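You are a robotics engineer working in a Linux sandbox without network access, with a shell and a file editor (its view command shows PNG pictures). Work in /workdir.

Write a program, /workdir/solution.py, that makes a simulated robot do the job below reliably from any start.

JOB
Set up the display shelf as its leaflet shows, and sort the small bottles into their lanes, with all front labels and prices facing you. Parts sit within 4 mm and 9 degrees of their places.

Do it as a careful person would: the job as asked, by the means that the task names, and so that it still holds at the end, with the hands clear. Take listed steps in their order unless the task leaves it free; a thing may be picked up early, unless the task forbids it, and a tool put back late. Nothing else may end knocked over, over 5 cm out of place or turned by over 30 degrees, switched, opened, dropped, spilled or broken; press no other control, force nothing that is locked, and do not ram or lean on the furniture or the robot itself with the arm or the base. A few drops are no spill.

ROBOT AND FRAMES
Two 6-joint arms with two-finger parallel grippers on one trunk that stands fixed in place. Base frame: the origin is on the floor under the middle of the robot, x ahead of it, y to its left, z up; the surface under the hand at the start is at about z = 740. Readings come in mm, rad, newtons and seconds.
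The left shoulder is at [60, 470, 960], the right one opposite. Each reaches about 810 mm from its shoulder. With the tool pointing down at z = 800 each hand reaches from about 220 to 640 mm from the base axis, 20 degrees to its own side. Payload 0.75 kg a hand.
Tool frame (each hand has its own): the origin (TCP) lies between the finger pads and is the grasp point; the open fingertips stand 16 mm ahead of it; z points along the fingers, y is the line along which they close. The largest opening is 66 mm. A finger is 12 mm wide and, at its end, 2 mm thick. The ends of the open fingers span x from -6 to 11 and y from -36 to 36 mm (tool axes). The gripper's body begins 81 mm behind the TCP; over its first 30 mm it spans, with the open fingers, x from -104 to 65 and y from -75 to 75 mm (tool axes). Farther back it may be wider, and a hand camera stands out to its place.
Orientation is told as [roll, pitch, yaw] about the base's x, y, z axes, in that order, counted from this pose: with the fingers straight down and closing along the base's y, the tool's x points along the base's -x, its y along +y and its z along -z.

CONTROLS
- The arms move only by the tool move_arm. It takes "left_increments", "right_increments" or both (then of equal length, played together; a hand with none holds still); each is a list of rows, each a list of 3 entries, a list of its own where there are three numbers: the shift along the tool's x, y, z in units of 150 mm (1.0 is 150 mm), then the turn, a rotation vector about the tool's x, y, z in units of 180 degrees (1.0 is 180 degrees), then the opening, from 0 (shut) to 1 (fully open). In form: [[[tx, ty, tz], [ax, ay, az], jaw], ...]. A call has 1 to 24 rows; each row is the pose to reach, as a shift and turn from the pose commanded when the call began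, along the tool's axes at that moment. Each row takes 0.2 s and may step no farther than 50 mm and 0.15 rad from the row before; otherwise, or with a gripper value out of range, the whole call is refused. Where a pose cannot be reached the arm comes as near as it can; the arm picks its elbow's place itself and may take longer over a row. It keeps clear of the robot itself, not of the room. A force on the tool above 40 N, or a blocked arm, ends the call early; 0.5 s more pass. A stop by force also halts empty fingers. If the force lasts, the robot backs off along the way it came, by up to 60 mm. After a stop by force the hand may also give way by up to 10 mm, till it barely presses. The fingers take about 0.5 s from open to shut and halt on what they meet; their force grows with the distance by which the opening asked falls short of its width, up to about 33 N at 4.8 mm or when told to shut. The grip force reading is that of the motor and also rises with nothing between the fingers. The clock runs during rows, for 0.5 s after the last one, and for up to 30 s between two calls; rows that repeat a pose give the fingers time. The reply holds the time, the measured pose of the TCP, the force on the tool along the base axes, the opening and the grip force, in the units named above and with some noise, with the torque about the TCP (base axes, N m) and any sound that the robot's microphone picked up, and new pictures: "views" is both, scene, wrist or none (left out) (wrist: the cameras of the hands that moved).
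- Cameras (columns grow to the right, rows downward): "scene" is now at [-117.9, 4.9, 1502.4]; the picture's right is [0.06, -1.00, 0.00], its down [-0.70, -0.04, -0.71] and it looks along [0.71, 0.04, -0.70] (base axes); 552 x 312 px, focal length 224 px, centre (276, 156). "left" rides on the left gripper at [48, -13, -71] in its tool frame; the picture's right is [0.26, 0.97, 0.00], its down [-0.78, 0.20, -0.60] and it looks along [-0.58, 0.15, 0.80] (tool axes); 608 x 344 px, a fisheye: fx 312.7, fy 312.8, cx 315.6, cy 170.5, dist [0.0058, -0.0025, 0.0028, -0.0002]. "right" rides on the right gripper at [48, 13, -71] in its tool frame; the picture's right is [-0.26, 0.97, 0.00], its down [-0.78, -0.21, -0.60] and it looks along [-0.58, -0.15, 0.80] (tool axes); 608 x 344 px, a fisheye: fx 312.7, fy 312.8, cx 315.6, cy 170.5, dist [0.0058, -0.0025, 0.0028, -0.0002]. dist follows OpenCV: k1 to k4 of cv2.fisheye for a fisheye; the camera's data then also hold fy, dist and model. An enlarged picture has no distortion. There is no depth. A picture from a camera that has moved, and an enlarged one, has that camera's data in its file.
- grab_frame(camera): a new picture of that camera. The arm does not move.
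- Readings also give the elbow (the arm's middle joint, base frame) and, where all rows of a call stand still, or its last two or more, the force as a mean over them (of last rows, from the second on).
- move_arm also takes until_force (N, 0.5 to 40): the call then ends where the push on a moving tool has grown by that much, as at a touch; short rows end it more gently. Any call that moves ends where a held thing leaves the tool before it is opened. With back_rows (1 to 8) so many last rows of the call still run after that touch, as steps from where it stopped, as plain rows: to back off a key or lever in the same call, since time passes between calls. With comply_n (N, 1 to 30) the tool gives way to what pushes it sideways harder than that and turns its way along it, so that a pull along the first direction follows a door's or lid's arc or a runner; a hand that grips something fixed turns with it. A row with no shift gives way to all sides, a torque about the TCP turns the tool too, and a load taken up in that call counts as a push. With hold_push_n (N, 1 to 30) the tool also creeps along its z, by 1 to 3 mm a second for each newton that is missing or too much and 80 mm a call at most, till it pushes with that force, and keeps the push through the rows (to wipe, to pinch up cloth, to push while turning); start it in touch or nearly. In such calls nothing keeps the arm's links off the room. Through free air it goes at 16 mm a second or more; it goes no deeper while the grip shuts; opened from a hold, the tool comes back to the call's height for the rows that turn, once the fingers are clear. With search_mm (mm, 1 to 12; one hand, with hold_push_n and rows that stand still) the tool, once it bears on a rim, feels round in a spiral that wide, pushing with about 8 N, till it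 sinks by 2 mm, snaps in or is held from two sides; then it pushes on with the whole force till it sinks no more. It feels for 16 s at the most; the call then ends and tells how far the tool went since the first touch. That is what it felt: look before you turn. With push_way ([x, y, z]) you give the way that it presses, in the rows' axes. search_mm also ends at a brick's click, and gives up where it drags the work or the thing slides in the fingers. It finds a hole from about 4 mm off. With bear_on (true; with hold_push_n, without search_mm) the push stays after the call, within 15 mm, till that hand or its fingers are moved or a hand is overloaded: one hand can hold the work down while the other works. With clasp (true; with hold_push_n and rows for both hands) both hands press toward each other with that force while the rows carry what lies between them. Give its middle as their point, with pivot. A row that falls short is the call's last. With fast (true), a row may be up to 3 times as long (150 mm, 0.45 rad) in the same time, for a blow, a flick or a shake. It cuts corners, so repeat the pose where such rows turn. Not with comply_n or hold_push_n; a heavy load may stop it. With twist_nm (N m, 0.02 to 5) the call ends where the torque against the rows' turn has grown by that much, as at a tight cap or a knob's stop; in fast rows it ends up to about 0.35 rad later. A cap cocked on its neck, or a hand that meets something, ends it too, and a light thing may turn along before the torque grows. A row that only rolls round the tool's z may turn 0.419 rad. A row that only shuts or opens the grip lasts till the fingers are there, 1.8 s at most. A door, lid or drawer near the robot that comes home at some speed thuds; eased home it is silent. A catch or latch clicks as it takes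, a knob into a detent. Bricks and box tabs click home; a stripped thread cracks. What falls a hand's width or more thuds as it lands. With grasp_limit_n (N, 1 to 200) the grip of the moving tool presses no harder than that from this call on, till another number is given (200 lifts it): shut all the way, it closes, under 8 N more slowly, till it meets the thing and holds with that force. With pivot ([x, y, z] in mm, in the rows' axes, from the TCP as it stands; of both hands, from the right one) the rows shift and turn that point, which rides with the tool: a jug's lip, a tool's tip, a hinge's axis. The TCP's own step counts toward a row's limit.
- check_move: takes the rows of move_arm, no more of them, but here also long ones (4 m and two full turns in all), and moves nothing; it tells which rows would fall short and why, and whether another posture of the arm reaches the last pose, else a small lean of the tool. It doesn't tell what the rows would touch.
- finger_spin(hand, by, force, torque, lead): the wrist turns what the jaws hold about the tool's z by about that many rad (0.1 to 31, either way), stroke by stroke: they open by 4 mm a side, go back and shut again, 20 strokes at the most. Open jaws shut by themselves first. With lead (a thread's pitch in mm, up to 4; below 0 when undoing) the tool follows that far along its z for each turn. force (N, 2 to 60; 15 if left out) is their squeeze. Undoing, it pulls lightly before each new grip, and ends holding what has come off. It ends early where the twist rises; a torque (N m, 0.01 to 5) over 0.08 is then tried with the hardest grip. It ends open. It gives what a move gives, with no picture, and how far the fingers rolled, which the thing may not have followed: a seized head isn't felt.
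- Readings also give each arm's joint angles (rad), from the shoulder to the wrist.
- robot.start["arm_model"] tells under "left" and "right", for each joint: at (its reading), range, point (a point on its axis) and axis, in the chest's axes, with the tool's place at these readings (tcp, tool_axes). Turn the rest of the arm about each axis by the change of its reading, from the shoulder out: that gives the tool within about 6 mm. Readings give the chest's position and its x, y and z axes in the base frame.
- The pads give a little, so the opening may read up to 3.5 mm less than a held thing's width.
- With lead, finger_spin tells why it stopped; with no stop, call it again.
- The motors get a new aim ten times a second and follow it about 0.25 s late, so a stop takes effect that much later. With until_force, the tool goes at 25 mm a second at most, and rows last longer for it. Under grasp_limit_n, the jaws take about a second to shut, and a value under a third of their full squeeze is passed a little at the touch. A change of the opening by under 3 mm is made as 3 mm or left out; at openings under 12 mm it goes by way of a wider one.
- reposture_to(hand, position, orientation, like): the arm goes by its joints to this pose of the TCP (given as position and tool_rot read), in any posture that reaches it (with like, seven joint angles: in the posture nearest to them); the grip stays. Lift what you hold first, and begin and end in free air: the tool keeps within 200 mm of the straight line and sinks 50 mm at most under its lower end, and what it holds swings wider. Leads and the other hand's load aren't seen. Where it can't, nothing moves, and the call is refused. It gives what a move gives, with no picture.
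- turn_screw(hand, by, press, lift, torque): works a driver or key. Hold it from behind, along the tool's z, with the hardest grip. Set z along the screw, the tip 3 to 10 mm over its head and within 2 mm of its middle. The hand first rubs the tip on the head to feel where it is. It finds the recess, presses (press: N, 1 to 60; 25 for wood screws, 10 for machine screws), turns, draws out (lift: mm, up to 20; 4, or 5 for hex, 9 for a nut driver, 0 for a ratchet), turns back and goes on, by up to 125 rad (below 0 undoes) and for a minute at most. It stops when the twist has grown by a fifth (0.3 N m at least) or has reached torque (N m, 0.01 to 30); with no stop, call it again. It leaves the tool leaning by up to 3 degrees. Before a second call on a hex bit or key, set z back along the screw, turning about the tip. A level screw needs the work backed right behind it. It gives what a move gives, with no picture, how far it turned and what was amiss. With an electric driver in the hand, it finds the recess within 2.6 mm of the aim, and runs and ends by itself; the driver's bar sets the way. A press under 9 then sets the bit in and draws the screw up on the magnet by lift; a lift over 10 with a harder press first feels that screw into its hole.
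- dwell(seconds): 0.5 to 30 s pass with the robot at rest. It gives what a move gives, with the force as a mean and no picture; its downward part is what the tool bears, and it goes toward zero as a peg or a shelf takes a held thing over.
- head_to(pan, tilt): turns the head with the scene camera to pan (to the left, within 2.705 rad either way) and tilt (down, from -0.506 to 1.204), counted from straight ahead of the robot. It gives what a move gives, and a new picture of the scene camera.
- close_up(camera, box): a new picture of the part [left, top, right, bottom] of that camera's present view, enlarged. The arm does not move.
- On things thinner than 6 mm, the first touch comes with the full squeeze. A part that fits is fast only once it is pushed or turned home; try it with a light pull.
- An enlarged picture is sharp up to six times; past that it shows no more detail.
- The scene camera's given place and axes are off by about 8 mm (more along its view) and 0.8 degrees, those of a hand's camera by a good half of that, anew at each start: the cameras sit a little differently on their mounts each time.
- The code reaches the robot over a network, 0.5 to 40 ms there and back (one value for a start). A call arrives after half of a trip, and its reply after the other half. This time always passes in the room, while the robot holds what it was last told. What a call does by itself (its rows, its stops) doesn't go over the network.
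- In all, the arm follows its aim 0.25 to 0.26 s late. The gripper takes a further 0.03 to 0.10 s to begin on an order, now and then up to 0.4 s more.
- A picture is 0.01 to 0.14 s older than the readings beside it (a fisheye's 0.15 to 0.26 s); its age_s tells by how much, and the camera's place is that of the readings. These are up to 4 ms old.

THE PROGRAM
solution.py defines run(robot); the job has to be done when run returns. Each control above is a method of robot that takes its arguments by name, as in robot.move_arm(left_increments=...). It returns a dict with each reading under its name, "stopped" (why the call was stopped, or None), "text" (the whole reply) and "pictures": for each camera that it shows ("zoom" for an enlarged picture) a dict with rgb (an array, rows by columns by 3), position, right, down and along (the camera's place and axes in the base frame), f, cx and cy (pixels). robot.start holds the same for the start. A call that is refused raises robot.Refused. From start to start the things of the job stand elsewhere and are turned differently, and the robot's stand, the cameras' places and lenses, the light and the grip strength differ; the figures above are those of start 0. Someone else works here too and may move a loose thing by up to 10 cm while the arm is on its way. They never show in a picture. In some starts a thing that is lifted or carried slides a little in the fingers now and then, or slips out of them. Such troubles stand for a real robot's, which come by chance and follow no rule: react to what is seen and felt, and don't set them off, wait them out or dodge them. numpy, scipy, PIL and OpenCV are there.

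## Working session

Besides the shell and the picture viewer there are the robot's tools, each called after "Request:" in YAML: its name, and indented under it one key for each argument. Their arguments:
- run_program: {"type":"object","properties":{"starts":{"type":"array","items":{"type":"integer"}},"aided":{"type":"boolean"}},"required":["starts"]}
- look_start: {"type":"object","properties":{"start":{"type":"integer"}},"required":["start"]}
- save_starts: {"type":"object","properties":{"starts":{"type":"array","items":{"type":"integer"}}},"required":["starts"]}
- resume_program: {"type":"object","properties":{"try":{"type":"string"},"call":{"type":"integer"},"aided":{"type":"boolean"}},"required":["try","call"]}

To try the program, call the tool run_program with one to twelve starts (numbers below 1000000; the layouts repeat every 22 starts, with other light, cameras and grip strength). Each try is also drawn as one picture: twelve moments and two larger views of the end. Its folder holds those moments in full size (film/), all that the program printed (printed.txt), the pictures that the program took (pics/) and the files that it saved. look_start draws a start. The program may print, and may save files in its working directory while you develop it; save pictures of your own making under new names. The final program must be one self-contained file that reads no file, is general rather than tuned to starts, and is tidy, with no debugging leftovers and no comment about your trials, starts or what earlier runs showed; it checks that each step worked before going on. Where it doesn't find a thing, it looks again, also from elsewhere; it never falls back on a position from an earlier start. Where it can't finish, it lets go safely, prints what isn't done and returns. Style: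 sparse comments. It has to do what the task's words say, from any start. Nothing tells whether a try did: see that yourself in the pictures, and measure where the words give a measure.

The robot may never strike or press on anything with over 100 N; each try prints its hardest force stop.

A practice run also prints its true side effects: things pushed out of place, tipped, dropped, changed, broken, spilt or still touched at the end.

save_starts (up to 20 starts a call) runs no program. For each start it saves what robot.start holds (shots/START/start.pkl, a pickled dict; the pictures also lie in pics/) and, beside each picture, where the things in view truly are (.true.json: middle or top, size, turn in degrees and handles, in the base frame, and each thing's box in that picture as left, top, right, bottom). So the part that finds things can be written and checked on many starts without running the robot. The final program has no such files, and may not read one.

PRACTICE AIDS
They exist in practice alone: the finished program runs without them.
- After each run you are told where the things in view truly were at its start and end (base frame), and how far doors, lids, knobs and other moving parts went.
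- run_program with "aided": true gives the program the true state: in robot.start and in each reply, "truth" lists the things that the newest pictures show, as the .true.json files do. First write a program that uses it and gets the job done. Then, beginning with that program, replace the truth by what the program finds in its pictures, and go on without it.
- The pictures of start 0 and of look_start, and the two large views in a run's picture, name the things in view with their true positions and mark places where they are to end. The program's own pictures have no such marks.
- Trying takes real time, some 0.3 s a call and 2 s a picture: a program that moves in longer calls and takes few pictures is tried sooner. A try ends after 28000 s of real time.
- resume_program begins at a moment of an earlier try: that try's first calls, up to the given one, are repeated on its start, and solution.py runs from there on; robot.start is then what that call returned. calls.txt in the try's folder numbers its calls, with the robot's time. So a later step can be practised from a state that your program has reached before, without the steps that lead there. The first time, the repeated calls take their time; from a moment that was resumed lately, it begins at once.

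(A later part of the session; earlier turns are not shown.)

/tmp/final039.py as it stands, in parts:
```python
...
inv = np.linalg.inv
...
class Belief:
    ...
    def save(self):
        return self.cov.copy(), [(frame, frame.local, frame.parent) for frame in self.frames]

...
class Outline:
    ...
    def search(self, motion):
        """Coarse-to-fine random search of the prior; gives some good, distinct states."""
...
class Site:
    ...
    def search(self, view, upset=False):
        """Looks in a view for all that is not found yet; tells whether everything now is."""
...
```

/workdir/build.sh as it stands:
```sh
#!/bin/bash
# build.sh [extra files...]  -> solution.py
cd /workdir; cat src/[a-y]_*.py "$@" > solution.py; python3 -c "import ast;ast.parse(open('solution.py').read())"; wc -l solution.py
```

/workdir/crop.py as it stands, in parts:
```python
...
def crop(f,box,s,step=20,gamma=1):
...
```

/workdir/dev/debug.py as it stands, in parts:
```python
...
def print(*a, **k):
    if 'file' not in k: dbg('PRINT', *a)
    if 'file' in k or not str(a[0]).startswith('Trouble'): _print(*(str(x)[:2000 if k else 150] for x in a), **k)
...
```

```bash
cd /workdir && for r in 019_start168 023_start223; do echo == $r; grep -E "PRINT|SEARCH|FALLEN|REVIEW" runs/$r/log.txt | cut -c1-150 | head -12; done; echo; echo "reviews with a part lost or far off (full runs):"; grep -H "REVIEW" runs/0{14,15,16,17,18,21,22,30,31}*/log.txt | python3 -c "
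import sys,re
for l in sys.stdin:
    h,rest=l.split('REVIEW'); xs=rest.split('shelf')[0].split()
    done=[i for i,x in enumerate(xs) if x!='None']
    holes=[i for i,x in enumerate(xs) if x=='None' and done and i<max(done)]
    if holes: print(h[5:40],holes)
"; echo "big jumps of standing parts at a pick:"; grep -H -E "fit (scene|left|right) " runs/0{14,15,16,17,18,21,22,30,31}*/log.txt | python3 -c "
import sys,re
import numpy as np
n=0
for l in sys.stdin:
    m=re.search(r'fit \w+ (.*?) (0\.\d+|1\.0) \[(.*?)\]',l)
    if m and 'things' not in m.group(1):
        d=np.array(m.group(3).split(),float); call=int(re.search(r'\[(\d+) ',l).group(1))
        if call>66 and np.hypot(*d[:2])>12: print(l[5:130].rstrip()); n+=1
        if n>25: break
"
```

```text
== 019_start168
[45 11] SEARCH 10011 True 7 set() [0 1 2 3]
[503 620] PRINT Trouble: the left arm stopped: stopped in row 8 (left hand): the held thing left the tool; the commanded pose is now the measured one.
[518 626] SEARCH 10514 False 7 {'toilet cleaner'} [0 1 2 3]
[520 632] SEARCH 520 False 7 {'toilet cleaner'} [0 1 2 3]
[522 636] SEARCH 522 False 7 {'toilet cleaner'} [0 1 2 3]
[524 641] SEARCH 524 False 7 {'toilet cleaner'} [0 1 2 3]
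[528 651] SEARCH 528 False 7 {'toilet cleaner'} [0 1 2 3]
[530 656] SEARCH 530 False 7 {'toilet cleaner'} [0 1 2 3]
[532 661] SEARCH 532 False 7 {'toilet cleaner'} [0 1 2 3]
[532 661] REVIEW 1.8/1 0.9/0 0.8/0 0.2/1 0.8/1 0.4/0 0.4/0 0.4/0 1.4/1 2.0/2 None None None None None None None None None None shelf [411.1  60.2 740.
[532 661] PRINT Trouble: the toilet cleaner fell and is not found standing.
[546 666] SEARCH 10542 False 7 {'toilet cleaner'} [0 1 2 3]
== 023_start223
[46 13] SEARCH 10011 True 7 set() [0 1 2 3]
[526 662] PRINT Trouble: the left arm stopped: stopped in row 6 (left hand): the held thing left the tool; the commanded pose is now the measured one.
[548 673] SEARCH 10540 False 7 {'toilet cleaner'} [0 1 2 3]
[550 682] SEARCH 550 False 7 {'toilet cleaner'} [0 1 2 3]
[552 688] SEARCH 552 False 7 {'toilet cleaner'} [0 1 2 3]
[554 694] SEARCH 554 False 7 {'toilet cleaner'} [0 1 2 3]
[558 704] SEARCH 558 True 7 set() [0 1 2 3]
[558 704] REVIEW 0.8/0 0.6/0 0.9/0 0.1/1 0.5/0 0.3/1 0.6/0 0.8/0 0.5/0 2.1/3 None None None None None None None None None None shelf [416.4 -30.1 740.
[562 710] PRINT Trouble: the toilet cleaner is not where it was.
[579 717] SEARCH 10573 False 7 {'toilet cleaner'} [0 1 2 3]
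[581 725] SEARCH 581 False 7 {'toilet cleaner'} [0 1 2 3]
[583 731] SEARCH 583 False 7 {'toilet cleaner'} [0 1 2 3]

reviews with a part lost or far off (full runs):
big jumps of standing parts at a pick:
014_start0/log.txt:[81 110]    fit left divider 0.61 [  2.8 -19.1  -4.4  -8.9  -1.8  -1.8] est-true [-6.1 -6.6 -9.1] yaw -3 t
014_start0/log.txt:[81 110]    fit left divider 0.61 [  2.8 -19.1  -4.4  -8.9  -1.8  -1.8] est-true [-6.1 -6.6 -9.1] yaw -3 t
014_start1/log.txt:[126 164]    fit scene divider 0.66 [ -0.1 -15.6  -2.8  -8.1   0.   -0. ] est-true [-3.5  2.1 -4.4] yaw 0
014_start1/log.txt:[276 345]    fit left toilet cleaner ticket 0.48 [12.4  3.3 -0.  -0.  -1.2 -0.2] est-true [17.   5.   0.8]
014_start1/log.txt:[310 378]    fit scene toilet cleaner ticket 0.5 [  0.2 -52.8   3.1   4.4  -0.2   0.3]  0.0s
014_start3/log.txt:[474 554]    fit right floor cleaner ticket 0.5 [  3.   30.7 -36.5   5.4  -1.   -1.5]  0.1s
014_start3/log.txt:[478 556]    fit right floor cleaner ticket 0.51 [  4.   31.1 -32.4  11.6  -1.8  -0.4]  0.1s
014_start5/log.txt:[122 157]    fit scene divider 0.86 [33.4 -0.4  0.  -0.1 -0.   0.1] est-true [-2.5  9.9  0.8] yaw -0 tilt
014_start5/log.txt:[164 204]    fit scene divider 0.78 [-33.6   0.5  -0.   -0.2  -0.3   0.1] est-true [-1.5 10.2  0.2] yaw -0
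014_start5/log.txt:[164 204]    fit scene divider 0.78 [-33.6   0.5  -0.   -0.2  -0.3   0.1] est-true [-1.5 10.2  0.2] yaw -0
014_start5/log.txt:[270 326]    fit right toilet cleaner ticket 0.6 [  0.1 -14.5  -0.5  -0.7  -0.3   0.2] est-true [-0.4 -3.6
014_start5/log.txt:[368 437]    fit left toilet cleaner ticket 0.53 [ -1.3 -22.4  11.7   2.3  -4.9   0.2] est-true [ -4.7 -12
016_start105/log.txt:[581 686]    fit scene toilet cleaner 0.52 [-13.1  -5.  -20.1  -3.1   4.9   6.1]  0.1s
016_start105/log.txt:[581 686]    fit scene toilet cleaner 0.57 [-11.4  -4.8 -20.1  -3.2   4.2   6.6]  0.1s
018_start142/log.txt:[1099 1326]    fit scene floor cleaner 0.75 [-6.4 12.  -2.8  4.3  2.3 -0.2] est-true [-12.6  -1.5  -0.1]
018_start145/log.txt:[948 1176]    fit scene bleach 0.76 [24.1 24.7  3.   8.4 -8.2  0.1]  0.0s
018_start145/log.txt:[964 1196]    fit scene bleach 0.82 [16.4 17.4  2.7  6.  -5.6  0.2]  0.1s
022_start181/log.txt:[1036 1274]    fit scene floor cleaner 0.82 [-12.4   1.3  -0.3   0.    0.    0.1] est-true [-6.4 -8.5 -0
022_start181/log.txt:[1036 1274]    fit scene floor cleaner 0.7 [11.7 -9.4 -0.4  0.   0.   4. ] est-true [-6.2 -0.6 -0.2] yaw
030_start243/log.txt:[1034 1202]    fit scene floor cleaner 0.71 [  5.4 -23.5   4.  -12.2   2.1  19.1]  0.0s
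030_start243/log.txt:[1034 1202]    fit scene floor cleaner 0.76 [-9.1 17.3  0.7  8.9  4.5 -7.8]  0.0s
030_start243/log.txt:[1042 1202]    fit scene floor cleaner 0.84 [-12.4   1.3  -0.3   0.    0.    0.6]  0.0s
030_start243/log.txt:[1042 1202]    fit scene floor cleaner 0.7 [12.2 -9.  -0.4  0.   0.   5.7]  0.0s
030_start243/log.txt:[1070 1248]    fit scene floor cleaner 0.52 [ 12.1 -11.4  -1.1  -6.3  -3.5   4.5]  0.0s
030_start243/log.txt:[1070 1248]    fit scene floor cleaner 0.48 [-10.4  15.3   3.2  -1.   15.9  11.5]  0.0s
030_start243/log.txt:[1075 1248]    fit scene floor cleaner 0.54 [-14.7 -17.3   0.8   6.1   3.1 -18.8]  0.0sgrep: runs/021*/log.txt: No such file or directory
grep: runs/021*/log.txt: No such file or directory
```

```bash
cd /workdir && python3 - <<'EOF'
from PIL import Image, ImageDraw
import glob,os
fs=['runs/043_start290/film/05_239s.png','runs/043_start290/pics/218_scene.png','runs/043_start290/film/11_242s.png','runs/041_start290/film/04_238s.png','runs/041_start290/pics/218_scene.png','runs/046_start290/film/11_240s.png']
M=Image.new('RGB',(1500,660))
for k,f in enumerate(fs):
    if not os.path.exists(f): print('no',f); continue
    im=Image.open(f).convert('RGB'); w,h=im.size
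    im=im.crop((int(w*.35),int(h*.33),int(w*.65),int(h*.68))).resize((500,330),Image.LANCZOS); ImageDraw.Draw(im).text((4,4),f[5:],fill=(255,255,0))
    M.paste(im,(500*(k%3),330*(k//3)))
M.save('/workdir/m.png')
EOF
cat runs/043_start290/calls.txt | tail -6; cat runs/041_start290/calls.txt | tail -4;  cat runs/046_start290/calls.txt | sed -n '185,190p'
```

```text
186 234.1 s close_up
187 234.4 s close_up
188 235.9 s move_arm
189 239.1 s move_arm
190 241.6 s dwell
191 241.6 s grab_frame
186 234.1 s close_up
187 234.4 s close_up
188 237.7 s move_arm
189 237.8 s grab_frame
185 234.1 s move_arm
186 234.1 s close_up
187 234.4 s close_up
188 237.7 s move_arm
189 237.7 s grab_frame
190 237.8 s grab_frame
```

View /workdir/m.png

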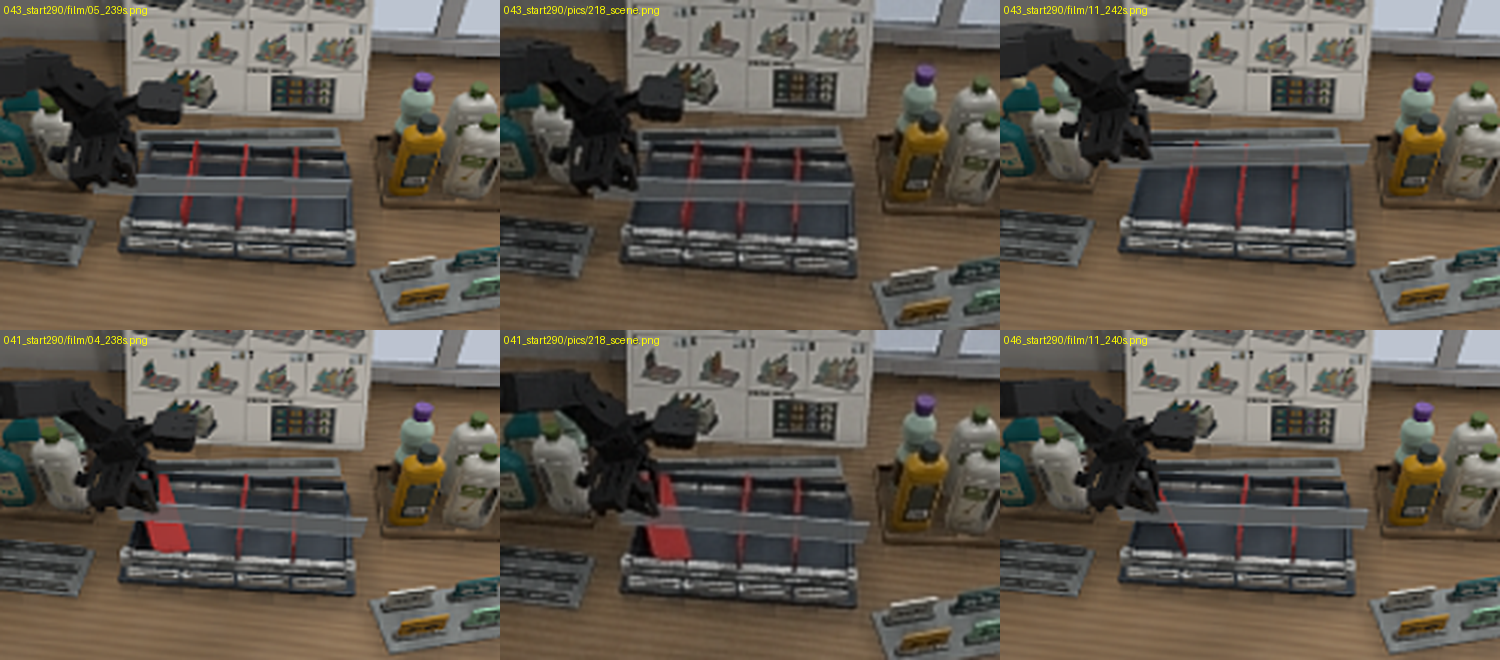

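```bash
cd /workdir && cat > solution.py <<'EOF'
import numpy as np
from scipy.spatial.transform import Rotation as R
DOWN=R.from_euler("y",np.pi)
def show(r,tag):
    print(tag, r.get("left_position"), [(t["name"][-7:], t["centre"], t["yaw"], t["tilt"], t["foot_top_z"]) for t in r.get("truth", []) if ("divider" in t["name"] and t["centre"][1] > 100) or "guard" in t["name"]])
def T(p,e):
    M=np.eye(4); M[:3,:3]=(R.from_euler("xyz",e)*DOWN).as_matrix(); M[:3,3]=p; return M
def run(robot):
    A=T([630.4,197.1,850.1],[0.026,-0.338,-1.459]); B=T([409.6,175.2,899.1-24],[-0.075,-0.352,-1.529])
    D=np.linalg.inv(A)@B; v=R.from_matrix(D[:3,:3]).as_rotvec()
    s=np.array([.1,.25,.45,.65,.9,1.2,1.5,1.9,2.3,2.7,3,3,3,3,3,3,2.1,1.1,.1]); s=np.cumsum(s)/s.sum()
    r=robot.move_arm(left_increments=[[(D[:3,3]*k/150).tolist(),(v*k/np.pi).tolist(),0] for k in s],views="scene")
    show(r,"end")
    r=robot.dwell(seconds=1)
    g=robot.grab_frame(camera="scene"); g["left_position"]=r["left_position"]
    show(g,"later")
EOF
```

```text
(no output)
```

Request:
resume_program:
  try: "039_start290"
  call: 187
  aided: true

```text
start 290: the program ran to its end; ended at 240 s after 3 calls; force stops 0; side effects: shelf guard is still touched; picture: runs/049_start290/film.png
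truly, at the start (base frame, mm): lane divider middle [359.0, 380.0, 775.0], turned -93.0 degrees; lane divider middle [393.0, 378.0, 775.0], turned -93.0 degrees; lane divider middle [427.0, 377.0, 775.0], turned -93.0 degrees; front guard middle [642.0, 86.0, 768.0], turned -84.0 degrees; toilet cleaner ticket middle [386.0, -265.0, 771.0], turned -75.0 degrees; bathroom cleaner ticket middle [315.0, -185.0, 771.0], turned -75.0 degrees; bleach ticket middle [340.0, -278.0, 771.0], turned -75.0 degrees; floor cleaner ticket middle [361.0, -173.0, 771.0], turned -75.0 degrees; small bleach bottle middle [537.0, 521.0, 837.0], turned 49.0 degrees; small toilet cleaner bottle middle [535.0, 435.0, 829.0], turned -83.0 degrees; small floor cleaner bottle middle [534.0, 345.0, 829.0], turned 81.0 degrees; small bathroom cleaner bottle middle [615.0, 520.0, 829.0], turned -105.0 degrees; small toilet cleaner bottle middle [614.0, 431.0, 829.0], turned 104.0 degrees; small bleach bottle middle [612.0, 344.0, 837.0], turned -161.0 degrees; small bathroom cleaner bottle middle [540.0, -191.0, 829.0], turned 98.0 degrees; small floor cleaner bottle middle [543.0, -279.0, 829.0], turned -98.0 degrees
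truly, at the end (base frame, mm): lane divider middle [496.0, -13.0, 783.0], turned 0.0 degrees; lane divider middle [494.0, 143.0, 783.0], turned -180.0 degrees; lane divider middle [494.0, 65.0, 783.0], turned -180.0 degrees; front guard middle [407.0, 62.0, 865.0], turned -90.0 degrees; toilet cleaner ticket middle [386.0, -265.0, 771.0], turned -75.0 degrees; bathroom cleaner ticket middle [315.0, -185.0, 771.0], turned -75.0 degrees; bleach ticket middle [340.0, -278.0, 771.0], turned -75.0 degrees; floor cleaner ticket middle [361.0, -173.0, 771.0], turned -75.0 degrees; small bleach bottle middle [537.0, 521.0, 837.0], turned 49.0 degrees; small toilet cleaner bottle middle [535.0, 435.0, 829.0], turned -83.0 degrees; small floor cleaner bottle middle [534.0, 345.0, 829.0], turned 81.0 degrees; small bathroom cleaner bottle middle [615.0, 520.0, 829.0], turned -105.0 degrees; small toilet cleaner bottle middle [614.0, 431.0, 829.0], turned 104.0 degrees; small bleach bottle middle [612.0, 344.0, 837.0], turned -161.0 degrees; small bathroom cleaner bottle middle [540.0, -191.0, 829.0], turned 98.0 degrees; small floor cleaner bottle middle [543.0, -279.0, 829.0], turned -98.0 degrees
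end [409.1, 175.4, 880.3] [('divider', [494.0, 143.0, 783.0], -180.0, 0, [756.0, 811.0]), ('t guard', [407.0, 62.0, 865.0], -90.0, 1, [844.0, 886.0])]
later [408.9, 175.5, 880.4] [('divider', [494.0, 143.0, 783.0], -180.0, 0, [756.0, 811.0]), ('t guard', [407.0, 62.0, 865.0], -90.0, 1, [844.0, 887.0])]
```

```bash
cd /workdir && ./build.sh && cmp solution.py final039.py && wc -l src/*.py && cat src/d_kin.py
```

```text
2164 solution.py
   276 src/a_geom.py
   163 src/b_models.py
    36 src/b_products.py
   260 src/c_vision.py
    49 src/c_wide.py
   213 src/d_kin.py
   279 src/e_plan.py
   355 src/f_site.py
   533 src/g_job.py
  2164 total


# ---------------------------------------------------------------- arms

UPPER_ARM, FOREARM, TOOL, ELBOW_CRANK = 305.9, 300.0, 199.7, 0.1958
FULL_OPENING = 66.0


def swung(heading, pitch):
    """A stack of rotations: about y by the pitch, then about z by the heading."""
    a, b, c, d = np.cos(heading), np.sin(heading), np.cos(pitch), np.sin(pitch)
    return np.array([[a * c, -b, a * d], [b * c, a, b * d], [-d, 0 * d, c]]).transpose(2, 0, 1)


class Chain:
    """One arm, from its shoulder: base turn, shoulder, elbow and a spherical wrist."""

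    def __init__(self, model):
        self.sense = model["axis"][0][2]
        self.low, self.high = np.delete(model["range"], 2, axis=0).T + [[0.01], [-0.01]]
        self.low[2], self.low[4] = ELBOW_CRANK + 0.28, 0.15

    def forward(self, q):
        """The poses of the upper arm, the forearm and the tool, and each joint's screw."""
        upper = about("z", self.sense * q[0]) @ about("y", q[1] + ELBOW_CRANK)
        fore = upper @ pose(z=UPPER_ARM) @ about("y", q[2] - ELBOW_CRANK)
        wrist = fore @ pose(z=FOREARM) @ about("z", self.sense * q[3])
        tool = wrist @ about("y", q[4]) @ about("z", self.sense * q[5]) @ pose(z=TOOL)
        points = np.array([T[:3, 3] for T in (upper, upper, fore, wrist, wrist, wrist)])
        axes = np.array([(0, 0, self.sense), upper[:3, 1], upper[:3, 1],
                         self.sense * fore[:3, 2], wrist[:3, 1], self.sense * tool[:3, 2]])
        return upper, fore, tool, np.c_[np.cross(points, axes), axes]

    def inverse(self, tools):
        """Joint angles for a stack of poses, with the elbow up and the wrist bent down."""
        x, y, z = (tools[:, :3, 3] - TOOL * tools[:, :3, 2]).T
        out, heading = np.hypot(x, y), np.arctan2(y, x)
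        bend = np.arccos(((out ** 2 + z ** 2 - UPPER_ARM ** 2 - FOREARM ** 2) / (2 * UPPER_ARM * FOREARM)).clip(-1, 1))
        upper = np.arctan2(out, z) - np.arctan2(FOREARM * np.sin(bend), UPPER_ARM + FOREARM * np.cos(bend))
        M = swung(heading, upper + bend).transpose(0, 2, 1) @ tools[:, :3, :3]
        return np.c_[self.sense * heading, upper - ELBOW_CRANK, bend + ELBOW_CRANK,
                     self.sense * np.arctan2(M[:, 1, 2], M[:, 0, 2]), np.arccos(np.clip(M[:, 2, 2], -1, 1)),
                     self.sense * np.arctan2(M[:, 2, 1], -M[:, 2, 0])]


class JointErrors(Frame):
    """What each joint's true angle has over its reading: a zero error, and a give under the load."""

    def nudge(self, step):
        self.local = self.local + step.reshape(2, 6)


class Hand(Frame):
    """A gripper's true pose: the read joints, their errors, and a small rest that changes as it moves."""
    REST = spread(0.5, 0.5, 0.5, 0.14, 0.14, 0.14)

    def __init__(self, belief, chain, shoulder):
        self.chain, self.q, self.load, self.signs = chain, np.zeros(6), np.zeros(6), np.ones(6)
        self.base = Frame(belief, shoulder, spread(5, 5, 3, 0.3, 0.3, 0.1))
        self.errors = JointErrors(belief, np.zeros((2, 6)), DEG * np.array([0.7, 0.7, 0.7, 2.2, 2.2, 2.2] + 6 * [0.15]))
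        super().__init__(belief, np.eye(4), self.REST)

    @property
    def offsets(self):
        return self.errors.local[0] * self.signs + self.errors.local[1] * self.load

    @property
    def T(self):
        return self.base.T @ self.chain.forward(self.q + self.offsets)[2] @ self.local

    def jacobian(self):
        J = super().jacobian() + self.base.jacobian()
        screws = adjoint(self.base.T) @ self.chain.forward(self.q + self.offsets)[3].T
        J[:, self.errors.span] = np.c_[screws * self.signs, screws * self.load]
        return J

    def follow(self, q, load):
        kept = np.exp(-0.02 - 2 * np.abs(q - self.q).max())
        self.q, self.load, self.local = q, load, between(np.eye(4), self.local, [kept])[0]
        self.belief.cov[self.span] *= kept
        self.belief.cov[:, self.span] *= kept
        self.loosen(self.REST * np.sqrt(1 - kept ** 2))


def camera_pose(picture):
    axes = np.array([picture["right"], picture["down"], picture["along"]]).T
    return pose(*picture["position"], turn=Rotation.from_matrix(axes).as_rotvec())


class Arm:
    """Moves a hand's true pose along straight lines, making up for the soft joints' sag and friction."""
    # For each joint, the command less the reading: a bias, by the way it last turned, and for a N m of load.
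    LAG = np.array([[0, -14, -5, 0, -1, 0], [3, 12, 8, 3, 4, 3], [-7, -7, -7, -30, -55, -55]]).T / 1000
    LAG_SPREAD = np.array([6 * [5], 6 * [3], [4, 4, 4, 20, 35, 35]]).T / 1000

    def __init__(self, robot, side, belief):
        start, model = robot.start, robot.start["arm_model"][side]
        self.robot, self.side, self.chain = robot, side, Chain(model)
        self.shoulder = pose(*np.add(model["point"][1], np.round(start["chest position"])))
        self.hand = Hand(belief, self.chain, self.shoulder)
        self.held, self.picks, self.width, self.opening = None, [], np.inf, FULL_OPENING
        self.read(start)
        self.command = self.reading
        self.camera = Frame(belief, inv(self.reading) @ camera_pose(start["pictures"][side]),
                            spread(3, 3, 6, 0.35, 0.35, 0.35), self.hand, name=side)
        self.rest = pose(250, np.sign(self.shoulder[1, 3]) * 540, 1080) @ DOWN
        self.lag, self.lag_cov = self.LAG.copy(), np.array([np.diag(sigma ** 2) for sigma in self.LAG_SPREAD])
        self.way = np.zeros(6)

    def read(self, reply):
        turn = Rotation.from_euler("xyz", reply[self.side + "_tool_rot"]).as_rotvec()
        self.reading = pose(*reply[self.side + "_position"], turn=turn) @ DOWN
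        if abs(reply[self.side + "_grip_width"] - self.width) > 0.05:
            self.width = reply[self.side + "_grip_width"]
            self.hand.shape = finger_shape(self.width)
        q = self.chain.inverse((inv(self.shoulder) @ self.reading)[None])[0]
        self.hand.follow(q, self.load(q))
        self.hand.signs[4] = np.copysign(1, reply[self.side + "_joint angles"][5])

    def load(self, q):
        """The held thing's torque on each joint, in N m."""
        if self.held is None:
            return np.zeros(6)
        _, _, tool, screws = self.chain.forward(q)
        weight = np.array([0, 0, -0.00981 * self.held.kind.mass])
        middle = apply(tool @ self.held.local, (0, 0, 0.42 * self.held.shape.high[2]))
        return screws @ np.r_[weight, np.cross(middle, weight)]

    def bodies(self):
        upper, fore, _, _ = self.chain.forward(self.hand.q)
        return [(PALM, self.hand.T), (LINK, self.shoulder @ upper), (LINK, self.shoulder @ fore)]

    def solve(self, poses):
        """The joint readings for these true poses, and the least room that they leave to a joint's limit."""
        q = self.chain.inverse(inv(self.hand.base.T) @ poses @ inv(self.hand.local)) - self.hand.offsets
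        return q, (np.minimum(q - self.chain.low, self.chain.high - q) * (1, 1, 0.4, 1, 1, 1)).min(1)

    def call(self, name, **arguments):
        try:
            reply = getattr(self.robot, name)(**arguments)
        except self.robot.Refused as refusal:
            raise Trouble(f"the {self.side} arm refused a move: {refusal}") from None
        self.read(reply)
        if reply["stopped"] or "out of reach" in reply["text"]:
            self.command = self.holding(self.hand.q)
            if name == "move_arm":
                self.anchor()
            raise Trouble(f"the {self.side} arm stopped: {reply['stopped'] or 'out of reach'}")

    def send(self, commands, **options):
        rows, last = [], self.command
        for command in commands:
            distance, angle = apart(last, command)
            count = int(max(distance / 48, angle / 0.145)) + 1
            rows, last = rows + list(between(last, command, np.arange(1, count + 1) / count)), command
        for first in range(0, len(rows), 24):
            steps = inv(self.command) @ rows[first:first + 24]
            increments = [[(step[:3, 3] / 150).tolist(), (turn_of(step) / np.pi).tolist(), self.opening / FULL_OPENING]
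                          for step in steps]
            self.call("move_arm", **{self.side + "_increments": increments}, **options)
            self.command = rows[first:first + 24][-1]

    def go(self, goal, pace=1.0, free=True):
        """One eased straight move. A move in free air also teaches how far each joint trails its command."""
        start, before = self.hand.T, self.hand.q
        distance, angle = apart(start, goal)
        span = max(distance / 38 / pace, angle / 0.125 / pace, np.abs(self.solve(goal[None])[0] - before).max() / 0.14)
        if span > 19 and distance + 130 * angle > 30:
            self.go(between(start, goal, [0.5])[0], pace, free)
            return self.go(goal, pace, free)
        count = int(np.ceil(span + 3 if span > 3 else 2 * np.sqrt(3 * span))) + 1
        speeds = np.minimum(np.minimum(np.arange(count) + 0.7, np.arange(count)[::-1] + 0.1), 3)
        path, room = self.solve(between(start, goal, np.cumsum(speeds) / speeds.sum()))
        if room[-1] < -0.046:
            raise Trouble(f"the {self.side} arm cannot reach its aim")
        commands = []
        for q, step in zip(path, np.diff(path, axis=0, prepend=[before])):
            self.way = np.clip(self.way + step / 0.001, -1, 1)
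            commands.append(self.holding(q))
        self.send(commands)
        if free:
            self.learn(path[-1].clip(self.chain.low, self.chain.high) - self.hand.q, np.abs(path[-1] - before).max())

    def holding(self, q):
        """The command under which the joints come to rest at these readings."""
        aim = q + self.lag[:, 0] + self.lag[:, 1] * self.way + self.lag[:, 2] * self.load(q)
        return self.shoulder @ self.chain.forward(np.clip(aim, self.chain.low, self.chain.high))[2]

    def learn(self, miss, travel):
        self.lag_cov += np.diag([0.0012 ** 2 + 0.003 ** 2 * min(travel, 1), 0.0003 ** 2, 0.0003 ** 2])
        row = np.c_[np.ones(6), self.way, self.load(self.hand.q)]
        cross = np.einsum("jab,jb->ja", self.lag_cov, row)
        gain = cross / ((cross * row).sum(1, keepdims=True) + 0.003 ** 2)
        self.lag += gain * np.clip(miss, -0.02, 0.02)[:, None]
        self.lag = self.lag.clip(self.LAG - 3 * self.LAG_SPREAD, self.LAG + 3 * self.LAG_SPREAD)
        self.lag_cov -= gain[:, :, None] * cross[:, None]

    def grip(self, opening, force=200):
        self.opening = float(opening)
        self.send([self.command], grasp_limit_n=force)

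    def squeeze(self, kind, force=200):
        """Grips and tells whether a part is there. The fingers do not snap shut if it slips out."""
        self.grip(max(kind.thickness - 6, 0), force)
        return self.opening + 0.8 < self.width < kind.thickness + 5

    def anchor(self):
        """Commands the present pose outright, so that the increments count from a known pose again."""
        aim = self.holding(self.hand.q)
        self.call("reposture_to", hand=self.side, position=aim[:3, 3].tolist(),
                  orientation=Rotation.from_matrix((aim @ DOWN)[:3, :3]).as_euler("xyz").tolist(),
                  like=np.insert(self.hand.q, 2, 0).tolist())
        self.command = aim
```

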